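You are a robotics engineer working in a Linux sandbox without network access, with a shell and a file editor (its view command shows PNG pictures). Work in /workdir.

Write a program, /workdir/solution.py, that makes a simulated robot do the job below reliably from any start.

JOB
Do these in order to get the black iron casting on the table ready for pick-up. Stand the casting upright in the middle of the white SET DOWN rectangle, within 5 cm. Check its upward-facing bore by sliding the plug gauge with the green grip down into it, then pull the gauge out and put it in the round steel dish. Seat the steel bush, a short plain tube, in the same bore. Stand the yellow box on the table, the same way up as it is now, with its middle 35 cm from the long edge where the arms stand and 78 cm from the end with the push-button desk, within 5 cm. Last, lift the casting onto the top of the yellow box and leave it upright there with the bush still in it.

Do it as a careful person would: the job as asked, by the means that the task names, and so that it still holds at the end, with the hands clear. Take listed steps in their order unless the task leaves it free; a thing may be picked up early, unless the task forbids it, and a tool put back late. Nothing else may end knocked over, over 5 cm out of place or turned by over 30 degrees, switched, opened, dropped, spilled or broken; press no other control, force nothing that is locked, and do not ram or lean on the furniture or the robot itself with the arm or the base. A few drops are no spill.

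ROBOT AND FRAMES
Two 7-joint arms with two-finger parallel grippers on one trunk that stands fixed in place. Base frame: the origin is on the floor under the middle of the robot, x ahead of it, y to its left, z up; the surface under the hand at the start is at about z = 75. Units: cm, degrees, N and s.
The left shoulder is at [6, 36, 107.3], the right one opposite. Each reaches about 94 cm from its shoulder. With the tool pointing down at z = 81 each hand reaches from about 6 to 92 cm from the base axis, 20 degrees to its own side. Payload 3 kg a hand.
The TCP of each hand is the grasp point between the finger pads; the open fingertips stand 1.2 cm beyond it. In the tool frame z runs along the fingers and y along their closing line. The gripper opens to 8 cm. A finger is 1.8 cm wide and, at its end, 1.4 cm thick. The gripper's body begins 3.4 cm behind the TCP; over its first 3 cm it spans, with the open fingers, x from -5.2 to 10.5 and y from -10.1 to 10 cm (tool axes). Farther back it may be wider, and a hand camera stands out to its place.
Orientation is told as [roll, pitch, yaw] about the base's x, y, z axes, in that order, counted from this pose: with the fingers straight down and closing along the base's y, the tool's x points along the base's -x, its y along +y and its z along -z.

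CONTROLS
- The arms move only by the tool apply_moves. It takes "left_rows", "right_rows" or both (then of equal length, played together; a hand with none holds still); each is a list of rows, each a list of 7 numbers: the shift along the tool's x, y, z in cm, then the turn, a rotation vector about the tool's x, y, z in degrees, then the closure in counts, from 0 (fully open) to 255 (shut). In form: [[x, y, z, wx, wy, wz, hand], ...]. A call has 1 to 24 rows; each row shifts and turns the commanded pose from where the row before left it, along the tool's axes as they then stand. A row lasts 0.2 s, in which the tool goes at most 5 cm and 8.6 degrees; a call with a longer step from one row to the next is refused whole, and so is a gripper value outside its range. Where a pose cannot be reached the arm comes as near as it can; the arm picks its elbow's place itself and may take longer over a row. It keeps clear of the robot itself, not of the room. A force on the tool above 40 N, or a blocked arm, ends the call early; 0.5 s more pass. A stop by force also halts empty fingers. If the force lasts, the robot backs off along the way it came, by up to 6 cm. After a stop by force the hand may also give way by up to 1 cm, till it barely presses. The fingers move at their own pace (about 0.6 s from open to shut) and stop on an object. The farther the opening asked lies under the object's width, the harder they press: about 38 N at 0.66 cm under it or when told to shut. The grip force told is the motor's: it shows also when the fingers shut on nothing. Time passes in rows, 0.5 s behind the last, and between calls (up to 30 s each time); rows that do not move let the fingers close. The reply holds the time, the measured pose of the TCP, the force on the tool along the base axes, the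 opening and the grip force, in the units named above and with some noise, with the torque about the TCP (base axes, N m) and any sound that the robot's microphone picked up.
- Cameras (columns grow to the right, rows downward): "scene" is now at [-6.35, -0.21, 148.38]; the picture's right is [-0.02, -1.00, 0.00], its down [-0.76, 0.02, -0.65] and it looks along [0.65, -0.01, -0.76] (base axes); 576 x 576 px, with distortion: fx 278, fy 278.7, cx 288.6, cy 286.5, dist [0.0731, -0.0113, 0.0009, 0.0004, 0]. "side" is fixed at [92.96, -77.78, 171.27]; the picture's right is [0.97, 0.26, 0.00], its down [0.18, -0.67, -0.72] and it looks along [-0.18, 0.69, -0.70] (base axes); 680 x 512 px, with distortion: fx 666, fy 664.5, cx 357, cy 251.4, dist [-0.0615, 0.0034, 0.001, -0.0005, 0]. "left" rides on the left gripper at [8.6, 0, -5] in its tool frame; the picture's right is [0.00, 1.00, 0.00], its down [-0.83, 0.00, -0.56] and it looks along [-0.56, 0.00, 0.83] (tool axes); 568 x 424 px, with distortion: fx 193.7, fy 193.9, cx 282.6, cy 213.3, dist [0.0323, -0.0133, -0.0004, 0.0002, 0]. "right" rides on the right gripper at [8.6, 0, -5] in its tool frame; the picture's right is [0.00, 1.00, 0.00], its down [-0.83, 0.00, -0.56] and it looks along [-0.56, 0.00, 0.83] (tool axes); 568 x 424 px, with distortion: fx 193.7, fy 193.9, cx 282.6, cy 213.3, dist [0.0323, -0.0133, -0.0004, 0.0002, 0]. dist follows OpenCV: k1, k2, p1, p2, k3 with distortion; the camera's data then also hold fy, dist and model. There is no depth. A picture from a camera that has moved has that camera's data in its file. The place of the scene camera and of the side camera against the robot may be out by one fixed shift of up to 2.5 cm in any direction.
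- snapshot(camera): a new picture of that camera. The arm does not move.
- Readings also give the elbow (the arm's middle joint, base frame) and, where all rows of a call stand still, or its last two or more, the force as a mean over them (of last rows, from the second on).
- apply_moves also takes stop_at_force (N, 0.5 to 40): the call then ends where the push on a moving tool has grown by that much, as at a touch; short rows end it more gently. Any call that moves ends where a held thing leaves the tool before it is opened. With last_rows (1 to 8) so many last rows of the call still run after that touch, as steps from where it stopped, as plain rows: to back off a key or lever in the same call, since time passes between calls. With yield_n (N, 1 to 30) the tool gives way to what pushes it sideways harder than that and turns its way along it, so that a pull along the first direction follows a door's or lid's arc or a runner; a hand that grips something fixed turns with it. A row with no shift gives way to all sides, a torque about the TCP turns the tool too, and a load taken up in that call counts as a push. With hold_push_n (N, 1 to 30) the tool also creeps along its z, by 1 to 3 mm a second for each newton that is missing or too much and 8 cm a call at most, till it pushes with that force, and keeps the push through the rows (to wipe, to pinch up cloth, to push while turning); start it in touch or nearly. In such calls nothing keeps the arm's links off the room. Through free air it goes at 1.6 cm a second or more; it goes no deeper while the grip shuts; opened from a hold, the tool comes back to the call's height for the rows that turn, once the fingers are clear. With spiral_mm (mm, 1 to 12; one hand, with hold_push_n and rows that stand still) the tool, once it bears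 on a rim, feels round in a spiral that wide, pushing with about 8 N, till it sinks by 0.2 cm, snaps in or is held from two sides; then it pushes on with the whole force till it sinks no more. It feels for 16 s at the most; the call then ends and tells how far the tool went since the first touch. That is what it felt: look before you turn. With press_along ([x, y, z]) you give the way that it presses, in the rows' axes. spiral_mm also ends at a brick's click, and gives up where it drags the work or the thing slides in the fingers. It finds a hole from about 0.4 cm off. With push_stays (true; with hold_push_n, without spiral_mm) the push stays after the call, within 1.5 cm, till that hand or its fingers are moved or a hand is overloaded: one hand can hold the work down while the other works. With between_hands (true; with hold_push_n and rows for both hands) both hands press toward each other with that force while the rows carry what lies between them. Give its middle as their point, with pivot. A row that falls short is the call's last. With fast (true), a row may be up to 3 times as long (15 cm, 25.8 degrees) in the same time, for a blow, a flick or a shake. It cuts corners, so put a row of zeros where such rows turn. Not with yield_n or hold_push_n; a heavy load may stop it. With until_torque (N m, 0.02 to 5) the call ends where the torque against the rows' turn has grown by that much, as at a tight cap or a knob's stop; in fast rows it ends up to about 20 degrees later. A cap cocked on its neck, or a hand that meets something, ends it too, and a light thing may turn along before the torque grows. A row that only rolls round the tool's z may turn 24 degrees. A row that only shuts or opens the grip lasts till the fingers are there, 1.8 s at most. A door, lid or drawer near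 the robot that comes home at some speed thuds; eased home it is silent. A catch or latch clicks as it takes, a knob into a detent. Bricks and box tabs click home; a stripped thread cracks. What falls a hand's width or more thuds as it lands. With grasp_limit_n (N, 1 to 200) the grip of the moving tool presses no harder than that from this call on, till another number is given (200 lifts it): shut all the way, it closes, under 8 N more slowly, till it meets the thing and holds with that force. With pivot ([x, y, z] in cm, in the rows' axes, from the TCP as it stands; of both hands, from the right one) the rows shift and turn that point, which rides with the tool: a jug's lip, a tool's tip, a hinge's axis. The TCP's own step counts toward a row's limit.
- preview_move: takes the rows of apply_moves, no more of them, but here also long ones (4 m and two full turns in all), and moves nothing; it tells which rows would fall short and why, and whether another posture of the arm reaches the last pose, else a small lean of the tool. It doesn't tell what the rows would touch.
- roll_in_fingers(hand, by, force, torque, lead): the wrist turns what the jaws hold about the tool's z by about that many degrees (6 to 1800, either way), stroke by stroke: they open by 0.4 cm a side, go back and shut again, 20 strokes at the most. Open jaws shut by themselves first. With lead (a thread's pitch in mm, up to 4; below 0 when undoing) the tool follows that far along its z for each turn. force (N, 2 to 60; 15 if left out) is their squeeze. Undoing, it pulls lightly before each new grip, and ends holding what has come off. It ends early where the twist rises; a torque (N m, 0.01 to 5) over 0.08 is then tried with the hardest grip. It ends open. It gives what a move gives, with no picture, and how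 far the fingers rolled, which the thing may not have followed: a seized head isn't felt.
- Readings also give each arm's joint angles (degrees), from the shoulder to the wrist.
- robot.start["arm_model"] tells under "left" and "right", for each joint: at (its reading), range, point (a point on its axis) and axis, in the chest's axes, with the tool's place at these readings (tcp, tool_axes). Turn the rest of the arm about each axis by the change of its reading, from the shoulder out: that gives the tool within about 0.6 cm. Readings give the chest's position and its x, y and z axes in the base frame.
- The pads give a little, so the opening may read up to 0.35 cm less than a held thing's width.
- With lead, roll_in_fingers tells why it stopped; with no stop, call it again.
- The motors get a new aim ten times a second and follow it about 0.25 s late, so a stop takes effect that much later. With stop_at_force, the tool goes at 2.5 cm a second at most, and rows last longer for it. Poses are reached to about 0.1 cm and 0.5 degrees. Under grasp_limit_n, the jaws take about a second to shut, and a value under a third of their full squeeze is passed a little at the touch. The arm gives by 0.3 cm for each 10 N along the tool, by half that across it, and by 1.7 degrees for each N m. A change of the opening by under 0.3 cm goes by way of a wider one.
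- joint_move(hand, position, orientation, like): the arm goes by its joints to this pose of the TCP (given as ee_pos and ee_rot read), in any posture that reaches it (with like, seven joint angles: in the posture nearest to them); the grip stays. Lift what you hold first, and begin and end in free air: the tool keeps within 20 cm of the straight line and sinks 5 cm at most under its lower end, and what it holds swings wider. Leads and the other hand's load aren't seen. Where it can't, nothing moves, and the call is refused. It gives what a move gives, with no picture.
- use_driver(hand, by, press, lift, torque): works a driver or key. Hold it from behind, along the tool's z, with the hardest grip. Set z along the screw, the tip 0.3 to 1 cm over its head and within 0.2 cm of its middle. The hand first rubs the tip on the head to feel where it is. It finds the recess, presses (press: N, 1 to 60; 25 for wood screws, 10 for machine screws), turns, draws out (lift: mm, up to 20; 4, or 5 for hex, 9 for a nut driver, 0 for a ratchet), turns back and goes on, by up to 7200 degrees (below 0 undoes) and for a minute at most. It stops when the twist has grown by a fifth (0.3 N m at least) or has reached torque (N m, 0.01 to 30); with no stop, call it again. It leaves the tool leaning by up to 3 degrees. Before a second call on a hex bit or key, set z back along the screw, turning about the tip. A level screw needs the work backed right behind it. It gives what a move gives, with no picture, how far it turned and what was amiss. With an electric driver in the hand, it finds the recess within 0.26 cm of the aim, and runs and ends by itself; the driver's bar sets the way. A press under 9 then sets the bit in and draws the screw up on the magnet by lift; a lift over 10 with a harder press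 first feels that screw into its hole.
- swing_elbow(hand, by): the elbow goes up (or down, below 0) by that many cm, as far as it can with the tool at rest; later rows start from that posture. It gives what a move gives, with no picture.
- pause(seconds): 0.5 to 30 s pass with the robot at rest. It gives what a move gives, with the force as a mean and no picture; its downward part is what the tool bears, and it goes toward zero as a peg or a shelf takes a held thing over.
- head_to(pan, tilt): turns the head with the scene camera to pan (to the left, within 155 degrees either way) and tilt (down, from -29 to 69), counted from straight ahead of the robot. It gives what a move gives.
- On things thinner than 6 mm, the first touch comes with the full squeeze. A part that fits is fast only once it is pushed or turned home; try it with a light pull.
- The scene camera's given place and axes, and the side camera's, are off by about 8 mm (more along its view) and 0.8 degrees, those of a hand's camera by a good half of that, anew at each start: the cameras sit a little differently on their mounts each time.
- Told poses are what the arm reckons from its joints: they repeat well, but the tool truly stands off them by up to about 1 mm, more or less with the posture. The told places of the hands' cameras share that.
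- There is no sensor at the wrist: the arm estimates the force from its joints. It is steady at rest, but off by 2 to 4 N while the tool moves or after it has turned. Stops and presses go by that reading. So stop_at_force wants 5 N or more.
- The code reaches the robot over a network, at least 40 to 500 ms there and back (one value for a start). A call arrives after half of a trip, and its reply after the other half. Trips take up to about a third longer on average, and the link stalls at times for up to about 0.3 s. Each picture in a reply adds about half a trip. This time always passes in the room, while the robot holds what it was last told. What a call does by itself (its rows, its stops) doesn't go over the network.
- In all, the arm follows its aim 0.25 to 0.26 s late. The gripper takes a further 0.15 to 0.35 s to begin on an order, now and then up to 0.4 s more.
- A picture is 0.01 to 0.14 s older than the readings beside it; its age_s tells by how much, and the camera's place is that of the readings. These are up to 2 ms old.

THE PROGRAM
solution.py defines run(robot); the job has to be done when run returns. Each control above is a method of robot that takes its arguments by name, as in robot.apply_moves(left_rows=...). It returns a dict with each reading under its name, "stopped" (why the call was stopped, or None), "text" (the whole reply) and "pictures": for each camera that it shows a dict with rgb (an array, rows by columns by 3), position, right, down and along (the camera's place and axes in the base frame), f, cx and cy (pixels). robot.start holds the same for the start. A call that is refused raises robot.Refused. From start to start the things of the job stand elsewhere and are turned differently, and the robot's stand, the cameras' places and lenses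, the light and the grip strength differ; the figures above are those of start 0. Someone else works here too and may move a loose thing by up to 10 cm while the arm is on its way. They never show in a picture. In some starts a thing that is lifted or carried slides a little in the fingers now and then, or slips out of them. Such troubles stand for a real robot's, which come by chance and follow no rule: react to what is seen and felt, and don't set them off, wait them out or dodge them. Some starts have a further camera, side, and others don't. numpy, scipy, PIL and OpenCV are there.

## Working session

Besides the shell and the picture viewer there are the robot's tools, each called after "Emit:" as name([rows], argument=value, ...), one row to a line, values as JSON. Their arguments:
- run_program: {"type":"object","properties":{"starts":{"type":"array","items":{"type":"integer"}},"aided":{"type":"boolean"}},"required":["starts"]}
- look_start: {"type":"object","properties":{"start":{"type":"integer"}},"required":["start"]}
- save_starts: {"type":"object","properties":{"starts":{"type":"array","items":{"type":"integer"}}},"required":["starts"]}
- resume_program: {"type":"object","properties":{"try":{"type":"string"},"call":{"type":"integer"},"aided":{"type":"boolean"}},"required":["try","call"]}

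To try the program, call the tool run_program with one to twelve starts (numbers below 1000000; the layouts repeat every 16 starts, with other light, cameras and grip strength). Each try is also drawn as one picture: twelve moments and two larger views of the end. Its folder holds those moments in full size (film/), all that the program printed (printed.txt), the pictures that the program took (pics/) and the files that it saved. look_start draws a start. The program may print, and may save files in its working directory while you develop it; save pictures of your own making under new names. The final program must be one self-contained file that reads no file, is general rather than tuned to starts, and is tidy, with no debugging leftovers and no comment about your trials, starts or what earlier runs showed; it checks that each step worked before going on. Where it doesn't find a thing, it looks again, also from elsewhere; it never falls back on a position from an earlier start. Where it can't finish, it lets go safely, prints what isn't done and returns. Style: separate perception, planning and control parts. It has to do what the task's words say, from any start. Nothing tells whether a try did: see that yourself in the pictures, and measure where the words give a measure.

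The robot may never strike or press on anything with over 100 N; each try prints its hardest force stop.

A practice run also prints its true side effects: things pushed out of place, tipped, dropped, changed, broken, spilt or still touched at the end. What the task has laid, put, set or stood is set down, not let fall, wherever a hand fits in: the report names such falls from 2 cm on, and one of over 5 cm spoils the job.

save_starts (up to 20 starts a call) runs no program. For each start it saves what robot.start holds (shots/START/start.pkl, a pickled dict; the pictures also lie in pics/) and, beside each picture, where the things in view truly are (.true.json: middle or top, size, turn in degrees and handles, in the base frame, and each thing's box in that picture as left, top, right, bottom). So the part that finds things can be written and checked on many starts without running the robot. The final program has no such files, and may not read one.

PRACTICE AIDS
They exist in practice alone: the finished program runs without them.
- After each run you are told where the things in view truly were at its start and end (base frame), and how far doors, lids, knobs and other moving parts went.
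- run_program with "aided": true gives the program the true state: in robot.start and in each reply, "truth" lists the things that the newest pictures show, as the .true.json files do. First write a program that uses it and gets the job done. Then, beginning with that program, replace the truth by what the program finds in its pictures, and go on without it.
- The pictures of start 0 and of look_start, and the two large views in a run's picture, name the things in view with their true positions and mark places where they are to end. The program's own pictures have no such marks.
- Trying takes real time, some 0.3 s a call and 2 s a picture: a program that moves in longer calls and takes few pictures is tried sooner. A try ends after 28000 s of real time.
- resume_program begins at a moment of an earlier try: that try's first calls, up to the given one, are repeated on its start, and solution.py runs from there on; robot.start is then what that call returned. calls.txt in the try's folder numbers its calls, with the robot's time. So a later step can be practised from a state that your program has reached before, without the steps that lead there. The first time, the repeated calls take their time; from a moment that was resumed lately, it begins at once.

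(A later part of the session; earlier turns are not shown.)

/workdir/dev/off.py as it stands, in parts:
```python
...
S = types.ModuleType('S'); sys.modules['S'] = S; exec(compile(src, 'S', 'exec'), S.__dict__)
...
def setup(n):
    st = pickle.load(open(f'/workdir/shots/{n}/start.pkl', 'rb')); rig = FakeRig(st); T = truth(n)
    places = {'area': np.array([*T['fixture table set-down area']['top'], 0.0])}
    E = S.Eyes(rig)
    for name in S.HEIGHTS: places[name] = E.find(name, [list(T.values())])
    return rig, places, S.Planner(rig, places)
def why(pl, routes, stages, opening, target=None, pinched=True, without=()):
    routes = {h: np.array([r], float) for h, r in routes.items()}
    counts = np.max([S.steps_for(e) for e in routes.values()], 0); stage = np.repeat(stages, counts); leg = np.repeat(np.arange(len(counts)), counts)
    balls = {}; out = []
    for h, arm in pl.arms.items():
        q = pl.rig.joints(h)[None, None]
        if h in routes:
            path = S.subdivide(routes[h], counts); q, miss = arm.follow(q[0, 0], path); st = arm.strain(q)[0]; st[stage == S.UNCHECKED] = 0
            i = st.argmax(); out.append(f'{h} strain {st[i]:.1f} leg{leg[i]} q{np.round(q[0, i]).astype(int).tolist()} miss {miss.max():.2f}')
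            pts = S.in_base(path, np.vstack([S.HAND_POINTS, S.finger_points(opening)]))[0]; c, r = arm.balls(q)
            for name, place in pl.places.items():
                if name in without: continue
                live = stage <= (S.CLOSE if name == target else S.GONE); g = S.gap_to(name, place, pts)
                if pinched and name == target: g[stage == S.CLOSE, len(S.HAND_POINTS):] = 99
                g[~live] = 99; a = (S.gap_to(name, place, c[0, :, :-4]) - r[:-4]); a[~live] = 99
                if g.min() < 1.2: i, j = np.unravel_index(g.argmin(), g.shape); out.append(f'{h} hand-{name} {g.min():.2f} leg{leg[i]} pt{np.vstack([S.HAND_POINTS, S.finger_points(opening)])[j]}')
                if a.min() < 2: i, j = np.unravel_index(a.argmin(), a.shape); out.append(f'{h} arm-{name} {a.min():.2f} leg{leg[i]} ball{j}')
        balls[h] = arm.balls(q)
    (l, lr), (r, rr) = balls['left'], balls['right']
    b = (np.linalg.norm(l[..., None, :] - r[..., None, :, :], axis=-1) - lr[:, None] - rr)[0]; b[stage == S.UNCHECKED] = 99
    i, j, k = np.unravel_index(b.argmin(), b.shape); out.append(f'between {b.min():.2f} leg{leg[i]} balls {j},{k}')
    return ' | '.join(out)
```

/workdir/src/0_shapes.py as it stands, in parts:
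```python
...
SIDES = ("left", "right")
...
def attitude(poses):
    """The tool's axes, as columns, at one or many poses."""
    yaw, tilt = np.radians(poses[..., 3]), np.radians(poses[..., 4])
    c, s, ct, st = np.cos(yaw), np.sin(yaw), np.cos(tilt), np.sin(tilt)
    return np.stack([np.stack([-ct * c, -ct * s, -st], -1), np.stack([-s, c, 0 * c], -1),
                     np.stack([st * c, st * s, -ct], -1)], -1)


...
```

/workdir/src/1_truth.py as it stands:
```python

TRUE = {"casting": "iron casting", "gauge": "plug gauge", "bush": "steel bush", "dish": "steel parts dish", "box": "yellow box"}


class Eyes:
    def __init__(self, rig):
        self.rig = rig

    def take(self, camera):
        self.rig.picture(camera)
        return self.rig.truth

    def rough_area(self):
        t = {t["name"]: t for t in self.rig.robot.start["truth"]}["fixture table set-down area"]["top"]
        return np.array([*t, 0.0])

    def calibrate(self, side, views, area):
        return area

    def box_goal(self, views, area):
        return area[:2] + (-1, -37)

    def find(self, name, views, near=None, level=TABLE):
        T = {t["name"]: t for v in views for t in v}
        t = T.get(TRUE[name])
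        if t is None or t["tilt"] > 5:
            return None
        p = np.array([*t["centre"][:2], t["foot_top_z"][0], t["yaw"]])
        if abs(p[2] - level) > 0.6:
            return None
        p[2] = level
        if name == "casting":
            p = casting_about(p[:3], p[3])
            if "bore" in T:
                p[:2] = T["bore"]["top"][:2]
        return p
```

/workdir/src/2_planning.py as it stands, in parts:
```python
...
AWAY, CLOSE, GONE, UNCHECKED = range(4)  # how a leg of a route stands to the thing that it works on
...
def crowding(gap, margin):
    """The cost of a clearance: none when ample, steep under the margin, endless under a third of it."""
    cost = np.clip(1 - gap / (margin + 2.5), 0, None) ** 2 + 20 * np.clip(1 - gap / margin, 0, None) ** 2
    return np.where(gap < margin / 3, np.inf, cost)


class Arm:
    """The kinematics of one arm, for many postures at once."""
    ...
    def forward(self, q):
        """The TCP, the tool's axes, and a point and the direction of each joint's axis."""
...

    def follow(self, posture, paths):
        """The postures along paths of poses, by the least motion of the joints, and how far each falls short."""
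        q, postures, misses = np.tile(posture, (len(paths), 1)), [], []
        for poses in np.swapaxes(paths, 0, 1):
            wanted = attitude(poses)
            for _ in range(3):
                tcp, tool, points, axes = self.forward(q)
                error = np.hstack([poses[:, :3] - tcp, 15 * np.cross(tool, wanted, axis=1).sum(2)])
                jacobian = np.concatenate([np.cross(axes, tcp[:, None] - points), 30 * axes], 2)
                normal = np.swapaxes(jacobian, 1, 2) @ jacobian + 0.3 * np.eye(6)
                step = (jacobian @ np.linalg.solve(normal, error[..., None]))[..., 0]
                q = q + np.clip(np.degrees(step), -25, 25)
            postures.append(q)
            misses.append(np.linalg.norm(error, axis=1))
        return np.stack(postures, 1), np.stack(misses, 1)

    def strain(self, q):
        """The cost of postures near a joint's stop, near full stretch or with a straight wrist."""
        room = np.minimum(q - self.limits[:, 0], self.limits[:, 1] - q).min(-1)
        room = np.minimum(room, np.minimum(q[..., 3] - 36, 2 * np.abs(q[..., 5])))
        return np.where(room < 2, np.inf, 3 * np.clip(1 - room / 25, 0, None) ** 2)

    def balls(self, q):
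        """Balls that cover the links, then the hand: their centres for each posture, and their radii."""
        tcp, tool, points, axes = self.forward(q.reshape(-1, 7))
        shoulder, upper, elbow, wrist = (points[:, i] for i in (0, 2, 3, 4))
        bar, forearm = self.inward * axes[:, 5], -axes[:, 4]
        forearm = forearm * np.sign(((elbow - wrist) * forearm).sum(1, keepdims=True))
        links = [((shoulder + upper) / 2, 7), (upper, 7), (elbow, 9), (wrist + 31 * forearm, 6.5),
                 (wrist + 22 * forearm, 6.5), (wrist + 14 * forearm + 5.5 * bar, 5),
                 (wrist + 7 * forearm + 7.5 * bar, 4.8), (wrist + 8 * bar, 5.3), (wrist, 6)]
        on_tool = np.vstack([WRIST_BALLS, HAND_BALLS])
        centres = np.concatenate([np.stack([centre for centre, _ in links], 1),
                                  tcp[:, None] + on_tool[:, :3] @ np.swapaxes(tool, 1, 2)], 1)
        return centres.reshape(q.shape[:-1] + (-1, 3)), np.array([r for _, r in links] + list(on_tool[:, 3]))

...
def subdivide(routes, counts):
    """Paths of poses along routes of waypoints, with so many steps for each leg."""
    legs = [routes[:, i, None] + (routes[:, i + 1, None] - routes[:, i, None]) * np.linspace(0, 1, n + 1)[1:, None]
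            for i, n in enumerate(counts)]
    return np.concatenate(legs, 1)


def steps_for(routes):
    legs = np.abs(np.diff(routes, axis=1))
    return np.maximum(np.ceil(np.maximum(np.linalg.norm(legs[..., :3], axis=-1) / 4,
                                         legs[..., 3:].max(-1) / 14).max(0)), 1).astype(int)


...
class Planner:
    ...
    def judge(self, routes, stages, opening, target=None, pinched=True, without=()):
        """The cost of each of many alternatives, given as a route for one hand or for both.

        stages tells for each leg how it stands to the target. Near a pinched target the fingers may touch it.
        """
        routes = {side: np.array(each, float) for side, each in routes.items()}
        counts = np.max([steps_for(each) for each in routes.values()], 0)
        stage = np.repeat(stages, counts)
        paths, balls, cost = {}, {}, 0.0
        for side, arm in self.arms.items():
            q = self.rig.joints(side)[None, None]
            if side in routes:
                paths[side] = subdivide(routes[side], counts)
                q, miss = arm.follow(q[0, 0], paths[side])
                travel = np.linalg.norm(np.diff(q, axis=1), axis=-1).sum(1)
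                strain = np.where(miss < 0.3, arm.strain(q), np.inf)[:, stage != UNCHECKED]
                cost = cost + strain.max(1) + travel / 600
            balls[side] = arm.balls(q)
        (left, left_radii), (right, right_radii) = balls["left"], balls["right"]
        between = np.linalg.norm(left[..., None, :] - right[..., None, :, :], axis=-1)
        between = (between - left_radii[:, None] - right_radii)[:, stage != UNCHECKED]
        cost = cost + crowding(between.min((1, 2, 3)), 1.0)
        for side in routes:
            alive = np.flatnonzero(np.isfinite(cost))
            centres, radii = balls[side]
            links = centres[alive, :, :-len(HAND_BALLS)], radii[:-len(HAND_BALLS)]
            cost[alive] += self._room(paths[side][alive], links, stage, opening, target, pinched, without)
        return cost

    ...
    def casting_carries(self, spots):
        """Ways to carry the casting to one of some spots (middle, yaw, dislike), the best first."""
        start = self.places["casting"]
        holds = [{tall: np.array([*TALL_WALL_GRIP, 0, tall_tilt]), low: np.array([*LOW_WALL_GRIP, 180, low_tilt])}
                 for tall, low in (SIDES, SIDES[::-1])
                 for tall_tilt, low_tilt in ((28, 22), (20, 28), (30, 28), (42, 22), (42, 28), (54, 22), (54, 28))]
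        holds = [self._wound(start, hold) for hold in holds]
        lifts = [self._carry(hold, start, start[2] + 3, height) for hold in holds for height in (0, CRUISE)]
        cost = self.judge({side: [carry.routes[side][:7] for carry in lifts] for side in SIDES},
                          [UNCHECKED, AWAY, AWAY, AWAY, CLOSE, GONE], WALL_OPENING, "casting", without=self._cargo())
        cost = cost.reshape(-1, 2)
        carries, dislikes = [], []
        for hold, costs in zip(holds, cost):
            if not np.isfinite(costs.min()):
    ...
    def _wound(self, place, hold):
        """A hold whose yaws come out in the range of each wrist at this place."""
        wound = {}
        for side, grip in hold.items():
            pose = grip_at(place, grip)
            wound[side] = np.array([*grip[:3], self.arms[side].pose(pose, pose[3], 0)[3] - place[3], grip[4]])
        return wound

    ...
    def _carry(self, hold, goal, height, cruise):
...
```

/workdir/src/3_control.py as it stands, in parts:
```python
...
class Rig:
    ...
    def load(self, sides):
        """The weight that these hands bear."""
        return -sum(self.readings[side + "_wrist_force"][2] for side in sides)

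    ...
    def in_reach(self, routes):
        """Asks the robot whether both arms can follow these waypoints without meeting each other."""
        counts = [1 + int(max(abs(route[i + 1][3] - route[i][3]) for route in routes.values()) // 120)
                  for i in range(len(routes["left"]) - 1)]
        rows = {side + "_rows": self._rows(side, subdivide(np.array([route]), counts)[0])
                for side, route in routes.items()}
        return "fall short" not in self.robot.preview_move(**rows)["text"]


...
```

```bash
cd /workdir/dev; cat > o2.py <<'EOF'
from off import *
st, Q, out = pickle.load(open(sys.argv[1], 'rb'))
arms = {h: S.Arm(h, st) for h in S.SIDES}
last = None
for start, tall, tt, lt, routes, text in out:
    R = {h: np.array([routes[h]]) for h in S.SIDES}; counts = np.max([S.steps_for(e) for e in R.values()], 0); leg = np.repeat(np.arange(len(counts)), counts)
    B = {}; m = []
    for h, arm in arms.items():
        q, miss = arm.follow(Q[h], S.subdivide(R[h], counts)); B[h] = arm.balls(q)
        m.append((int(q[0, :, 5].min()), int(np.minimum(q - arm.limits[:, 0], arm.limits[:, 1] - q).min()), round(float(miss.max()), 1)))
    (l, lr), (r, rr) = B['left'], B['right']
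    b = (np.linalg.norm(l[..., None, :] - r[..., None, :, :], axis=-1) - lr[:, None] - rr)[0]
    i, j, k = np.unravel_index(b.argmin(), b.shape)
    ok = 'fall short' not in text and 'REFUSED' not in text
    if last is None or (last != start).any(): print('\n', np.round(start[[0, 1, 3]]), end=' ')
    last = start
    print(f"{tall[0]}{tt}/{lt}:{'OK' if ok else '--'}({b.min():.0f},{min(m[0][0], m[1][0])})", end=' ')
print()
import collections
for t, c in collections.Counter(o[5][:600] for o in out).most_common(8): print(c, t)
EOF
python o2.py ../runs/015_start0/prev.pkl
```

```text
 [  48.    8. -180.] l20/22:OK(-3,40) l14/28:OK(-2,8) l28/22:OK(-2,40) l30/28:OK(1,8) l42/22:OK(-2,40) l42/28:OK(-1,8) r20/22:OK(2,-13) r14/28:OK(3,-20) r28/22:OK(4,-13) r30/28:OK(5,-20) r42/22:OK(5,-13) r42/28:OK(6,-20) 
 [  39.    9. -170.] l20/22:OK(-0,6) l14/28:OK(1,1) l28/22:OK(3,5) l30/28:OK(5,1) l42/22:OK(5,5) l42/28:OK(6,1) r20/22:OK(2,-10) r14/28:OK(3,-13) r28/22:OK(4,-10) r30/28:OK(5,-13) r42/22:OK(5,-10) r42/28:OK(6,-13) 
 [  43.  -12. -160.] l20/22:OK(2,-22) l14/28:OK(2,-31) l28/22:OK(4,-22) l30/28:OK(5,-31) l42/22:OK(5,-22) l42/28:OK(6,-31) r20/22:--(-2,21) r14/28:--(-1,21) r28/22:OK(1,21) r30/28:OK(2,21) r42/22:OK(-1,21) r42/28:--(-2,21) 
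 [  55.  -12. -150.] l20/22:OK(2,-17) l14/28:OK(3,-26) l28/22:--(4,-16) l30/28:--(5,-26) l42/22:--(5,-16) l42/28:--(6,-26) 
 [  48.  -26. -140.] l20/22:--(2,-27) l14/28:--(2,-34) l28/22:--(-2,-27) l30/28:--(5,-34) l42/22:--(5,-27) l42/28:--(6,-34) 
 [  52.   -6. -130.] l20/22:OK(2,-16) l14/28:OK(-7,2) l28/22:OK(4,-16) l30/28:OK(-2,2) l42/22:OK(5,-16) l42/28:OK(2,2) 
 [  41.    5. -120.] l20/22:OK(2,-16) l14/28:OK(-8,-3) l28/22:OK(4,-16) l30/28:OK(-2,-3) l42/22:OK(5,-16) l42/28:OK(2,-3) 
 [  40.   -8. -110.] l20/22:OK(-7,6) l14/28:OK(-5,3) l28/22:OK(-6,6) l30/28:OK(-3,3) l42/22:OK(0,6) l42/28:OK(1,3) 
 [  35.  -10. -100.] l20/22:OK(-5,6) l14/28:--(-2,-35) l28/22:OK(-6,6) l30/28:--(-1,-35) l42/22:OK(-0,6) l42/28:--(4,-35) 
 [ 37. -16. -90.] l20/22:OK(-1,8) l14/28:OK(0,4) l28/22:OK(-3,6) l30/28:OK(-1,5) l42/22:OK(-1,8) l42/28:OK(0,5) 
 [ 49. -15. -80.] l20/22:OK(0,19) l14/28:OK(1,27) l28/22:OK(-1,11) l30/28:OK(2,9) l42/22:OK(-2,11) l42/28:OK(0,11) 
 [ 42.  12. -70.] l20/22:OK(-2,12) l14/28:OK(-6,10) l28/22:OK(0,17) l30/28:OK(0,19) l42/22:OK(4,17) l42/28:OK(4,22) 
 [ 53.   2. -60.] l20/22:OK(-1,8) l14/28:OK(2,15) l28/22:OK(-4,3) l30/28:OK(-3,4) l42/22:OK(1,17) l42/28:OK(2,17) 
 [ 42. -16. -50.] l20/22:OK(-0,10) l14/28:OK(0,19) l28/22:OK(2,-2) l30/28:OK(5,-6) l42/22:OK(5,-27) l42/28:OK(6,-27) 
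 [ 33.  11. -40.] l20/22:OK(1,-19) l14/28:OK(2,-5) l28/22:--(4,-37) l30/28:--(5,-42) l42/22:--(5,-67) l42/28:--(5,-67) 
 [ 41. -24. -30.] l20/22:OK(-0,27) l14/28:OK(-0,31) l28/22:OK(2,26) l30/28:OK(5,27) l42/22:OK(5,-12) l42/28:OK(6,-12) 
 [ 44.   2. -20.] l20/22:OK(0,11) l14/28:OK(0,11) l28/22:OK(2,-17) l30/28:OK(5,-20) l42/22:OK(5,-37) l42/28:OK(6,-37) r20/22:--(-8,45) r14/28:--(-9,39) r28/22:OK(-6,20) r30/28:OK(-5,19) r42/22:OK(-3,18) r42/28:OK(-6,18) 
 [ 43.   7. -10.] l20/22:OK(0,-6) l14/28:OK(0,13) l28/22:OK(2,-18) l30/28:OK(5,-21) l42/22:OK(5,-37) l42/28:OK(6,-37) r20/22:--(-6,44) r14/28:--(-7,40) r28/22:--(-4,18) r30/28:OK(-2,18) r42/22:OK(-1,15) r42/28:OK(-3,15) 
 [29. -9.  0.] l20/22:OK(-0,12) l14/28:OK(0,14) l28/22:OK(2,9) l30/28:OK(5,8) l42/22:OK(5,7) l42/28:OK(6,7) r20/22:OK(-1,2) r14/28:OK(-2,6) r28/22:OK(2,-1) r30/28:OK(5,-2) r42/22:OK(5,-5) r42/28:OK(6,-5) 
 [ 40. -28.  10.] l20/22:--(-3,43) l14/28:--(-4,51) l28/22:OK(0,43) l30/28:OK(0,50) l42/22:OK(1,32) l42/28:--(-2,32) r20/22:--(-6,-20) r14/28:--(-5,-8) r28/22:--(-7,-35) r30/28:--(-5,-39) r42/22:--(-7,-66) r42/28:--(-6,-66) 
 [44.  3. 20.] l20/22:--(-2,9) l14/28:--(-2,28) l28/22:OK(1,5) l30/28:OK(3,5) l42/22:OK(5,3) l42/28:OK(6,3) r20/22:OK(-2,23) r14/28:OK(-2,22) r28/22:OK(2,-5) r30/28:OK(4,-7) r42/22:OK(5,-20) r42/28:OK(6,-20) 
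 [ 43. -22.  30.] r20/22:--(-0,-15) r14/28:OK(0,-4) r28/22:--(2,-34) r30/28:--(5,-38) r42/22:--(5,-61) r42/28:--(6,-61) 
 [ 50. -12.  40.] r20/22:OK(-0,-6) r14/28:OK(0,3) r28/22:--(-8,-7) r30/28:--(-5,-2) r42/22:OK(5,-44) r42/28:OK(6,-45) 
 [42. -3. 50.] r20/22:OK(-0,-6) r14/28:OK(0,4) r28/22:OK(2,-24) r30/28:OK(-4,-6) r42/22:OK(5,-50) r42/28:OK(6,-51) 
 [34. -0. 60.] r20/22:OK(-0,-10) r14/28:OK(0,1) r28/22:OK(-6,-5) r30/28:OK(-3,-5) r42/22:OK(4,-52) r42/28:OK(6,-52) 
 [48. -2. 70.] r20/22:OK(-0,2) r14/28:OK(0,8) r28/22:OK(-4,6) r30/28:OK(-2,8) r42/22:OK(-1,13) r42/28:OK(1,13) 
 [36. -1. 80.] r20/22:OK(-0,2) r14/28:OK(0,2) r28/22:OK(-4,8) r30/28:OK(-1,9) r42/22:OK(-2,6) r42/28:OK(1,6) 
 [ 37. -30.  90.] r20/22:OK(3,12) r14/28:OK(3,6) r28/22:OK(4,13) r30/28:OK(5,6) r42/22:OK(5,13) r42/28:OK(6,6) 
 [ 53.   1. 100.] r20/22:OK(-1,14) r14/28:OK(0,18) r28/22:OK(-2,14) r30/28:OK(-0,18) r42/22:OK(1,14) r42/28:OK(1,18) 
 [ 55. -14. 110.] r20/22:OK(3,9) r14/28:OK(-1,3) r28/22:OK(4,9) r30/28:OK(5,3) r42/22:OK(5,9) r42/28:OK(6,3) 
 [ 41. -33. 120.] r20/22:OK(3,14) r14/28:OK(3,4) r28/22:OK(4,14) r30/28:OK(5,4) r42/22:OK(5,14) r42/28:OK(6,4) 
 [ 50.  -4. 130.] r20/22:OK(3,-8) r14/28:OK(-4,-23) r28/22:OK(4,-8) r30/28:OK(1,-23) r42/22:OK(5,-8) r42/28:OK(5,-23) 
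 [ 55. -21. 140.] r20/22:OK(2,11) r14/28:OK(3,3) r28/22:OK(4,11) r30/28:OK(5,3) r42/22:OK(5,11) r42/28:OK(6,3) 
 [ 40.  -6. 150.] r20/22:OK(3,-14) r14/28:OK(3,-23) r28/22:OK(4,-14) r30/28:OK(5,-23) r42/22:OK(5,-14) r42/28:OK(6,-23) 
 [ 55.   8. 160.] l20/22:--(-8,47) l14/28:--(-7,49) l28/22:--(-9,47) l30/28:--(-9,49) l42/22:--(-10,47) l42/28:--(-9,49) r20/22:OK(3,0) r14/28:OK(3,-23) r28/22:OK(4,-1) r30/28:OK(5,-23) r42/22:OK(5,-1) r42/28:OK(6,-23) 
 [ 39. -11. 170.] l20/22:OK(-1,-3) l14/28:OK(-1,-6) l28/22:OK(2,-3) l30/28:OK(5,-6) l42/22:--(-1,-3) l42/28:OK(-2,-6) r20/22:OK(2,0) r14/28:OK(2,-4) r28/22:OK(4,0) r30/28:OK(5,-4) r42/22:OK(5,0) r42/28:OK(6,-4) 
226 every row is in reach
3 right hand would fall short: row 3, 4 (row 3: joint 4 at its end (1 is at the shoulder); short by 2.3 cm and 0.0 degrees; another posture of the arm reaches the last pose)
2 left hand would fall short: row 2, 3 (row 2: the arm is stretched; short by 2.7 cm and 7.0 degrees; another posture of the arm reaches the last pose)
2 left hand would fall short: row 2, 3 (row 2: the arm is stretched; short by 2.3 cm and 4.0 degrees; another posture of the arm reaches the last pose)
2 left hand would fall short: row 3, 4, 5, 6 (row 3: joint 2, 4 at its end (1 is at the shoulder); short by 12.9 cm and 0.0 degrees; another posture of the arm reaches the last pose)
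2 left hand would fall short: row 5 (row 5: the arm would meet the other arm; short by 2.4 cm and 0.0 degrees; another posture of the arm reaches the last pose)
2 left hand would fall short: row 5 (row 5: the arm would meet the other arm; short by 5.8 cm and 0.0 degrees; another posture of the arm reaches the last pose)
2 left hand would fall short: row 2, 3 (row 2: the arm would meet the other arm; short by 2.7 cm and 14.0 degrees; another posture of the arm reaches the last pose)
right hand would fall short: row 2 (row 2: the arm would meet the other arm; short by 3.8 cm and 6.0 degrees; another posture of the arm reaches the last pose)
```

```bash
cd /workdir; python - <<'EOF'
import re
p='src/2_planning.py'; s=open(p).read()
old=s[s.index('    def follow(self'):s.index('    def balls(self')]
new='''    def follow(self, posture, paths):
        """The postures along paths of poses, by the least motion of the joints, and the cost of each.

        Postures cost more near a joint's stop, near full stretch and where joints have to race.
        """
        q, postures, costs = np.tile(posture, (len(paths), 1)), [], []
        for poses in np.swapaxes(paths, 0, 1):
            wanted = attitude(poses)
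            for _ in range(3):
                tcp, tool, points, axes = self.forward(q)
                error = np.hstack([poses[:, :3] - tcp, 15 * np.cross(tool, wanted, axis=1).sum(2)])
                jacobian = np.concatenate([np.cross(axes, tcp[:, None] - points), 30 * axes], 2)
                normal = np.swapaxes(jacobian, 1, 2) @ jacobian + 0.3 * np.eye(6)
                step = (jacobian @ np.linalg.solve(normal, error[..., None]))[..., 0]
                q = q + np.clip(np.degrees(step), -25, 25)
            room = np.minimum(np.minimum(q - self.limits[:, 0], self.limits[:, 1] - q).min(1), q[:, 3] - 36)
            leverage = np.sqrt(np.linalg.eigvalsh(normal)[:, 0])
            cost = 3 * np.clip(1 - room / 25, 0, None) ** 2 + 4 * np.clip(1 - leverage / 9, 0, None) ** 2
            postures.append(q)
            costs.append(np.where((room > 0) & (np.linalg.norm(error, axis=1) < 0.5), cost, np.inf))
        return np.stack(postures, 1), np.stack(costs, 1)

'''
s=s.replace(old,new)
s=s.replace('''                q, miss = arm.follow(q[0, 0], paths[side])
                travel = np.linalg.norm(np.diff(q, axis=1), axis=-1).sum(1)
                strain = np.where(miss < 0.3, arm.strain(q), np.inf)[:, stage != UNCHECKED]
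                cost = cost + strain.max(1) + travel / 600
''','''                q, strain = arm.follow(q[0, 0], paths[side])
                travel = np.linalg.norm(np.diff(q, axis=1), axis=-1).sum(1)
                cost = cost + strain[:, stage != UNCHECKED].max(1) + travel / 600
''')
s=s.replace('''        between = (between - left_radii[:, None] - right_radii)[:, stage != UNCHECKED]
        cost = cost + crowding(between.min((1, 2, 3)), 1.0)
''','''        between = (between - left_radii[:, None] - right_radii)[:, stage != UNCHECKED].min((1, 2, 3))
        cost = cost + np.where(between > -7, np.clip(1 - between / 3, 0, None) ** 2, np.inf)
''')
s=s.replace("((28, 22), (20, 28), (30, 28), (42, 22), (42, 28), (54, 22), (54, 28))","((20, 22), (14, 28), (28, 22), (22, 28), (30, 28), (42, 22), (42, 28))")
open(p,'w').write(s)
p='dev/off.py'; s=open(p).read()
s=s.replace("q, miss = arm.follow(q[0, 0], path); st = arm.strain(q)[0];","q, st = arm.follow(q[0, 0], path); st = st[0];").replace(" miss {miss.max():.2f}","")
open(p,'w').write(s)
EOF
cat > dev/o3.py <<'EOF'
from off import *
def park(rig, sw):
    for h in S.SIDES:
        rig.q[h] = np.array([10 - sw[h], -30, sw[h], 136, 0, 73, -35.]); P = {"left": np.array([44.0, 28.0, 113.0, -45.0, 0.0]), "right": np.array([44.0, -32.0, 113.0, 45.0, 0.0])}[h]
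        q, _ = rig.arms[h].follow(rig.q[h], np.array([[P] * 4])); rig.q[h] = q[0, -1]; rig.p[h] = P
for n in range(16):
    rig, places, pl = setup(n)
    middle = places['area'][:3]; toward = pl.arms["right"].shoulder - middle; toward = np.array([*toward[:2], 0]) / np.hypot(*toward[:2])
    spots = [(middle + off * toward, yaw + flip, off / 2 + abs(yaw - 90) / 100) for off in (0, 2.5) for yaw in (60, 90, 120) for flip in (0, 180)]
    line = []
    for sw in ((0, 0), (-30, -30), (-60, -60), (30, 30)):
        park(rig, dict(zip(S.SIDES, sw))); t = time.time(); pl.costs = [np.inf]
        c = pl.casting_carries(spots); line.append(f'{sw}: {len(c)} {pl.costs[0]:.1f}')
        if sw == (0, 0) and c:
            w = why(pl, c[0].routes, [3, 0, 0, 0, 1] + [2] * 7, S.WALL_OPENING, 'casting'); g = {h: v[[0, 4]].tolist() for h, v in c[0].grips.items()}, c[0].height, c[0].goal[3]
        elif sw == (0, 0): w = g = ''
    print(n, places['casting'][[0, 1, 3]], ' | '.join(line), f'{time.time() - t:.1f}s'); print('      ', g, w)
EOF
cd dev; python o3.py
```

```text
0 [ 41.4  -4.7 -53. ] (0, 0): 24 6.0 | (-30, -30): 30 10.6 | (-60, -60): 0 inf | (30, 30): 15 5.4 0.6s
       ({'left': [-0.3, 14.0], 'right': [5.0, 28.0]}, np.float64(88.5), np.float64(-59.99999999999997)) left strain 0.3 leg4 q[25, 17, 17, 138, -9, 12, -3] | right strain 0.0 leg0 q[9, -32, -2, 141, -1, 71, -38] | right hand-casting 0.71 leg4 pt[ 2.5 -8.  -3.8] | between -1.21 leg10 balls 7,7
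1 [  54.1  -20.4 -111. ] (0, 0): 10 19.3 | (-30, -30): 0 inf | (-60, -60): 0 inf | (30, 30): 10 16.4 0.4s
       ({'left': [-0.3, 14.0], 'right': [5.0, 28.0]}, np.float64(78.5), np.float64(-60.00000000000006)) left strain 2.2 leg1 q[35, 45, 17, 47, 1, 84, -65] | left hand-box 0.49 leg4 pt[  2.7  10.3 -10. ] | right strain 0.3 leg3 q[40, -9, -30, 155, 48, 26, -102] | right hand-casting 0.71 leg4 pt[ 2.5 -8.  -3.8] | between -4.44 leg5 balls 7,7
2 [ 55.1 -11.4 166. ] (0, 0): 0 inf | (-30, -30): 16 4.3 | (-60, -60): 3 8.7 | (30, 30): 0 inf 0.9s
        
3 [ 50.3 -31.2  81. ] (0, 0): 5 14.6 | (-30, -30): 2 19.3 | (-60, -60): 2 15.1 | (30, 30): 7 12.2 1.0s
       ({'right': [-0.3, 28.0], 'left': [5.0, 22.0]}, np.float64(88.5), np.float64(119.99999999999999)) left strain 0.1 leg1 q[35, 35, 19, 66, 6, 66, -52] | left hand-casting 0.55 leg4 pt[-2.5 -8.  -3.8] | left hand-box 0.00 leg6 pt[ 2.5 10.  -3.8] | right strain 0.5 leg5 q[47, -9, -46, 156, 43, 32, -117] | between -1.31 leg10 balls 7,7
4 [ 33.1 -25.6  27. ] (0, 0): 3 9.5 | (-30, -30): 0 inf | (-60, -60): 0 inf | (30, 30): 36 9.5 1.3s
       ({'left': [-0.3, 30.0], 'right': [5.0, 28.0]}, np.float64(88.5), np.float64(-60.00000000000004)) left strain 3.1 leg8 q[-35, -2, 65, 149, -17, 2, 21] | right strain 0.4 leg4 q[47, 18, -27, 146, 6, 46, -193] | right hand-casting 0.71 leg4 pt[ 2.5 -8.  -3.8] | between -0.64 leg1 balls 12,2
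5 [  46.5   10.7 -100. ] (0, 0): 0 inf | (-30, -30): 0 inf | (-60, -60): 0 inf | (30, 30): 0 inf 0.1s
        
6 [ 42.6  -2.7 -90. ] (0, 0): 18 4.7 | (-30, -30): 21 5.8 | (-60, -60): 0 inf | (30, 30): 23 4.9 0.9s
       ({'left': [-0.3, 42.0], 'right': [5.0, 28.0]}, np.float64(88.5), np.float64(-89.99999999999994)) left strain 0.0 leg0 q[11, -31, 1, 140, 1, 71, -34] | right strain 0.5 leg2 q[48, -16, -14, 159, 45, 28, -96] | right hand-casting 0.71 leg4 pt[ 2.5 -8.  -3.8] | between 1.81 leg4 balls 7,7
7 [ 47.9 -11.3 142. ] (0, 0): 6 5.6 | (-30, -30): 15 6.4 | (-60, -60): 0 inf | (30, 30): 0 inf 0.1s
       ({'right': [-0.3, 20.0], 'left': [5.0, 22.0]}, np.float64(88.5), np.float64(120.0)) left strain 1.4 leg4 q[40, 32, -1, 126, -63, -1, 63] | left hand-casting 0.55 leg4 pt[-2.5 -8.  -3.8] | right strain 0.0 leg0 q[9, -32, -2, 141, -1, 71, -38] | between 2.74 leg4 balls 12,7
8 [ 46.3 -19.1 -63. ] (0, 0): 15 5.5 | (-30, -30): 0 inf | (-60, -60): 0 inf | (30, 30): 15 4.1 0.8s
       ({'left': [-0.3, 30.0], 'right': [5.0, 28.0]}, np.float64(88.5), np.float64(-59.999999999999915)) left strain 0.3 leg2 q[29, 14, 21, 124, 11, 13, -25] | right strain 0.0 leg10 q[45, 61, -14, 68, 49, 59, -111] | right hand-casting 0.71 leg4 pt[ 2.5 -8.  -3.8] | between 0.08 leg10 balls 7,7
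9 [ 40.4  -3.5 178. ] (0, 0): 10 8.7 | (-30, -30): 0 inf | (-60, -60): 0 inf | (30, 30): 37 6.0 1.5s
       ({'right': [-0.3, 20.0], 'left': [5.0, 22.0]}, np.float64(88.5), np.float64(120.0)) left strain 2.2 leg7 q[-5, -5, 38, 157, 1, 5, 7] | left hand-casting 0.55 leg4 pt[-2.5 -8.  -3.8] | right strain 0.0 leg0 q[9, -32, -2, 141, -1, 71, -38] | between -1.39 leg11 balls 6,7
10 [ 43.1 -20.1  29. ] (0, 0): 0 inf | (-30, -30): 0 inf | (-60, -60): 0 inf | (30, 30): 0 inf 0.1s
        
11 [ 49.4  -1.5 -96. ] (0, 0): 70 3.6 | (-30, -30): 60 4.0 | (-60, -60): 0 inf | (30, 30): 70 4.1 1.4s
       ({'left': [-0.3, 42.0], 'right': [5.0, 28.0]}, np.float64(78.5), np.float64(-59.99999999999996)) left strain 0.0 leg0 q[11, -30, 1, 140, 1, 71, -34] | right strain 0.2 leg5 q[44, 17, -5, 139, 82, 21, -123] | right hand-casting 0.71 leg4 pt[ 2.5 -8.  -3.8] | between 2.39 leg4 balls 7,7
12 [ 43.1 -22.8  73. ] (0, 0): 9 11.0 | (-30, -30): 7 9.1 | (-60, -60): 2 12.2 | (30, 30): 25 6.0 0.8s
       ({'right': [-0.3, 14.0], 'left': [5.0, 28.0]}, np.float64(88.5), np.float64(90.0)) left strain 0.0 leg0 q[11, -31, 1, 140, 1, 71, -34] | left hand-casting 0.71 leg4 pt[ 2.5 -8.  -3.8] | right strain 2.9 leg5 q[49, -9, -25, 168, 33, 13, -80] | between -2.54 leg4 balls 6,7
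13 [ 33.1  -2.1 -75. ] (0, 0): 38 7.8 | (-30, -30): 33 9.2 | (-60, -60): 0 inf | (30, 30): 38 6.4 0.8s
       ({'left': [-0.3, 14.0], 'right': [5.0, 28.0]}, np.float64(88.5), np.float64(-120.0)) left strain 0.7 leg4 q[32, 15, 18, 148, 17, 6, -42] | right strain 1.5 leg2 q[51, -26, -15, 167, 38, 33, -99] | right hand-casting 0.71 leg4 pt[ 2.5 -8.  -3.8] | between -0.67 leg6 balls 7,7
14 [39.9 -7.9 96. ] (0, 0): 76 5.3 | (-30, -30): 33 6.7 | (-60, -60): 4 11.4 | (30, 30): 76 4.6 1.3s
       ({'right': [-0.3, 14.0], 'left': [5.0, 28.0]}, np.float64(78.5), np.float64(90.0)) left strain 0.7 leg4 q[40, 27, 9, 130, 89, 12, -123] | left hand-casting 0.71 leg4 pt[ 2.5 -8.  -3.8] | right strain 1.1 leg4 q[46, 6, 1, 156, 51, 13, -99] | between 0.04 leg6 balls 7,11
15 [36.  -2.9 82. ] (0, 0): 45 5.8 | (-30, -30): 33 7.4 | (-60, -60): 0 inf | (30, 30): 59 6.9 1.1s
       ({'right': [-0.3, 22.0], 'left': [5.0, 28.0]}, np.float64(78.5), np.float64(60.000000000000014)) left strain 0.1 leg4 q[47, 22, -1, 137, 85, 22, -133] | left hand-casting 0.71 leg4 pt[ 2.5 -8.  -3.8] | right strain 1.6 leg4 q[56, -3, 2, 158, 61, 10, -82] | between 0.48 leg4 balls 8,7
```

```bash
cd /workdir/dev; cat > o4.py <<'EOF'
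from off import *
def park(rig, sw):
    for h in S.SIDES:
        rig.q[h] = np.array([10 - sw[h], -30, sw[h], 136, 0, 73, -35.]); P = {"left": np.array([44.0, 28.0, 113.0, -45.0, 0.0]), "right": np.array([44.0, -32.0, 113.0, 45.0, 0.0])}[h]
        q, _ = rig.arms[h].follow(rig.q[h], np.array([[P] * 4])); rig.q[h] = q[0, -1]; rig.p[h] = P
for n in map(int, sys.argv[1:]):
  rig, places, pl = setup(n); park(rig, dict(left=0, right=0)); print(n, places)
  start = places['casting']
  for tall, low in (S.SIDES, S.SIDES[::-1]):
    if (1 if tall == 'left' else -1) * np.sin(np.radians(start[3])) > 0.6: continue
    for tt, lt in ((20, 22), (14, 28), (30, 28)):
        hold = pl._wound(start, {tall: np.array([*S.TALL_WALL_GRIP, 0, tt]), low: np.array([*S.LOW_WALL_GRIP, 180, lt])})
        c = pl._carry(hold, start, 78, 0)
        print(tall, tt, lt, why(pl, {h: c.routes[h][:7] for h in S.SIDES}, [3, 0, 0, 0, 1, 2], S.WALL_OPENING, 'casting'))
EOF
python o4.py 5 10 2 3
```

```text
5 {'area': array([61., 22., 75.,  0.]), 'casting': array([  46.5,   10.7,   75. , -100. ]), 'gauge': array([  34. ,    2.5,   75. , -103. ]), 'bush': array([78.3,  3. , 75. , 69. ]), 'dish': array([ 32.4,  25.5,  75. , -91. ]), 'box': array([ 81.4, -34.9,  75. , 180. ])}
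left 20 22 left strain 0.0 leg0 q[11, -31, 1, 140, 1, 71, -34] | right strain 0.6 leg5 q[33, 25, 19, 134, 42, 4, -72] | right hand-casting 0.55 leg4 pt[-2.5 -8.  -3.8] | right hand-gauge 0.00 leg4 pt[ 2.7   6.18 -5.8 ] | between 2.20 leg4 balls 7,12
left 14 28 left strain 0.0 leg0 q[11, -31, 1, 140, 1, 71, -34] | right strain 1.5 leg4 q[35, 31, 20, 125, 87, 4, -116] | right hand-casting 0.71 leg4 pt[ 2.5 -8.  -3.8] | right hand-gauge 0.00 leg4 pt[ 2.5  8.  -3.8] | between -4.66 leg4 balls 7,7
left 30 28 left strain 0.0 leg0 q[11, -31, 1, 140, 1, 71, -34] | right strain 1.5 leg4 q[35, 31, 20, 125, 87, 4, -116] | right hand-casting 0.71 leg4 pt[ 2.5 -8.  -3.8] | right hand-gauge 0.00 leg4 pt[ 2.5  8.  -3.8] | between 0.89 leg4 balls 8,7
10 {'area': array([61., 22., 75.,  0.]), 'casting': array([ 43.1, -20.1,  75. ,  29. ]), 'gauge': array([50.7,  7.9, 75. , 46. ]), 'bush': array([61. , -9.2, 75. , 58. ]), 'dish': array([40.1, 26.6, 75. , 42. ]), 'box': array([ 69.4, -35.1,  75. ,  88. ])}
left 20 22 left strain inf leg3 q[18, 30, 53, 105, -48, 67, 120] | right strain 0.4 leg4 q[38, 26, -17, 129, 6, 48, -193] | right hand-casting 0.55 leg4 pt[-2.5 -8.  -3.8] | right hand-box 0.00 leg3 pt[ 2.5 10.  -3.8] | between -4.95 leg1 balls 12,4
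left 14 28 left strain inf leg4 q[23, 37, 40, 107, -49, 53, 120] | right strain 0.3 leg4 q[38, 29, -17, 124, 5, 56, -192] | right hand-casting 0.71 leg4 pt[ 2.5 -8.  -3.8] | right hand-box 0.00 leg3 pt[ 0.  10.  -3.8] | between -6.25 leg1 balls 12,4
left 30 28 left strain inf leg1 q[-1, 18, 75, 104, -45, 80, 108] | right strain 0.3 leg4 q[38, 29, -17, 124, 5, 56, -192] | right hand-casting 0.71 leg4 pt[ 2.5 -8.  -3.8] | right hand-box 0.00 leg3 pt[ 0.  10.  -3.8] | between -2.61 leg1 balls 12,2
right 20 22 left strain 0.8 leg1 q[37, 39, 13, 55, 13, 92, -104] | left hand-casting 0.55 leg4 pt[-2.5 -8.  -3.8] | left hand-box 0.00 leg3 pt[ 2.5 10.  -3.8] | right strain 4.8 leg4 q[16, 1, 16, 167, 10, -8, -7] | between -0.42 leg4 balls 7,11
right 14 28 left strain 1.3 leg1 q[36, 42, 11, 51, 20, 96, -105] | left hand-casting 0.71 leg4 pt[ 2.5 -8.  -3.8] | left hand-box 0.00 leg3 pt[ 0.  10.  -3.8] | right strain inf leg4 q[27, 7, -3, 163, -23, -4, 19] | between 0.04 leg3 balls 7,11
right 30 28 left strain 1.3 leg1 q[36, 42, 11, 51, 20, 96, -105] | left hand-casting 0.71 leg4 pt[ 2.5 -8.  -3.8] | left hand-box 0.00 leg3 pt[ 0.  10.  -3.8] | right strain inf leg2 q[22, -44, 15, 176, 23, 18, -14] | between 4.57 leg3 balls 7,9
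2 {'area': array([66., 12., 75.,  0.]), 'casting': array([ 55.1, -11.4,  75. , 166. ]), 'gauge': array([ 49.6,  17.7,  75. , -98. ]), 'bush': array([  68.2,   -1.4,   75. , -152. ]), 'dish': array([  45.5,   31. ,   75. , -124. ]), 'box': array([ 83. , -36.9,  75. ,   2. ])}
left 20 22 left strain inf leg1 q[45, 72, 10, 14, -1, 134, -144] | right strain 2.1 leg4 q[-2, 32, 33, 129, -83, 31, 115] | right hand-casting 0.55 leg4 pt[-2.5 -8.  -3.8] | between -7.98 leg3 balls 5,12
left 14 28 left strain inf leg1 q[41, 54, 11, 23, -2, 115, -146] | right strain inf leg4 q[-19, 36, 53, 131, -93, 44, 120] | right hand-casting 0.71 leg4 pt[ 2.5 -8.  -3.8] | between -6.41 leg1 balls 5,11
left 30 28 left strain inf leg1 q[32, 58, 14, 29, 4, 122, -136] | right strain inf leg4 q[-19, 36, 53, 131, -93, 44, 120] | right hand-casting 0.71 leg4 pt[ 2.5 -8.  -3.8] | between -7.47 leg3 balls 4,11
right 20 22 left strain 0.1 leg4 q[25, 37, 16, 116, -69, 19, 86] | left hand-casting 0.55 leg4 pt[-2.5 -8.  -3.8] | right strain 0.0 leg0 q[9, -32, -2, 141, -1, 71, -38] | between 2.16 leg4 balls 12,7
right 14 28 left strain 0.4 leg4 q[17, 39, 24, 115, -89, 24, 102] | left hand-casting 0.71 leg4 pt[ 2.5 -8.  -3.8] | right strain 0.0 leg0 q[9, -32, -2, 141, -1, 71, -38] | between 2.35 leg4 balls 12,7
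right 30 28 left strain 0.4 leg4 q[17, 39, 24, 115, -89, 24, 102] | left hand-casting 0.71 leg4 pt[ 2.5 -8.  -3.8] | right strain 0.0 leg0 q[9, -32, -2, 141, -1, 71, -38] | between 4.74 leg4 balls 14,13
3 {'area': array([61., 17., 75.,  0.]), 'casting': array([ 50.3, -31.2,  75. ,  81. ]), 'gauge': array([46.6,  7.5, 75. , 87. ]), 'bush': array([ 58.8,   2.7,  75. , 114. ]), 'dish': array([  32.7,   10.7,   75. , -153. ]), 'box': array([ 73. , -28.4,  75. ,   0. ])}
right 20 22 left strain 0.1 leg1 q[35, 35, 19, 66, 6, 66, -52] | left hand-casting 0.55 leg4 pt[-2.5 -8.  -3.8] | left hand-box 0.91 leg3 pt[  2.7  10.3 -10. ] | right strain 0.4 leg5 q[40, 0, -34, 155, 47, 27, -118] | between 0.05 leg4 balls 7,7
right 14 28 left strain 0.0 leg1 q[33, 31, 18, 74, 15, 59, -58] | left hand-casting 0.71 leg4 pt[ 2.5 -8.  -3.8] | left hand-box 0.72 leg3 pt[ 2.7 10.3 -5.8] | right strain 0.5 leg5 q[34, 0, -27, 156, 35, 24, -106] | between -1.55 leg4 balls 7,7
right 30 28 left strain 0.0 leg1 q[33, 31, 18, 74, 15, 59, -58] | left hand-casting 0.71 leg4 pt[ 2.5 -8.  -3.8] | left hand-box 0.72 leg3 pt[ 2.7 10.3 -5.8] | right strain 0.3 leg4 q[45, -6, -44, 155, 50, 34, -124] | between 3.88 leg4 balls 7,7
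```

Emit:
look_start(start=5)

```text
clock: 0.0
left_ee_pos: [58.23, 28.24, 123.72]
left_ee_rot: [0.1, 0.0, -0.1]
left_wrist_force: [0.0, 0.0, 0.0]
left_torque: [0.0, 0.0, 0.0]
left_gripper_width: 8.0
left_finger_force: 0.0
left_joint angles: [3.9, -5.8, 4.3, 100.8, 0.4, 84.9, 8.1]
left_elbow: [10.9, 35.01, 139.58]
right_ee_pos: [45.63, -16.55, 127.74]
right_ee_rot: [0.0, 0.0, -0.1]
right_wrist_force: [0.0, 0.0, 0.0]
right_torque: [0.0, 0.0, 0.0]
right_gripper_width: 8.0
right_finger_force: 0.0
right_joint angles: [14.8, -20.1, 9.0, 109.3, 3.1, 90.7, 23.4]
right_elbow: [2.5, -35.6, 139.8]
chest position: [0.0, -0.0, 107.31]
chest axes: [[1.0, -0.0004, 0.0], [0.0004, 1.0, 0.0], [0.0, 0.0, 1.0]]
head pan, tilt: [2.0, 52.6]
pictures: runs/016_start5/pics/000_scene.png, runs/016_start5/pics/000_right.png, runs/016_start5/pics/000_left.png, runs/016_start5/pics/000_side.png
```

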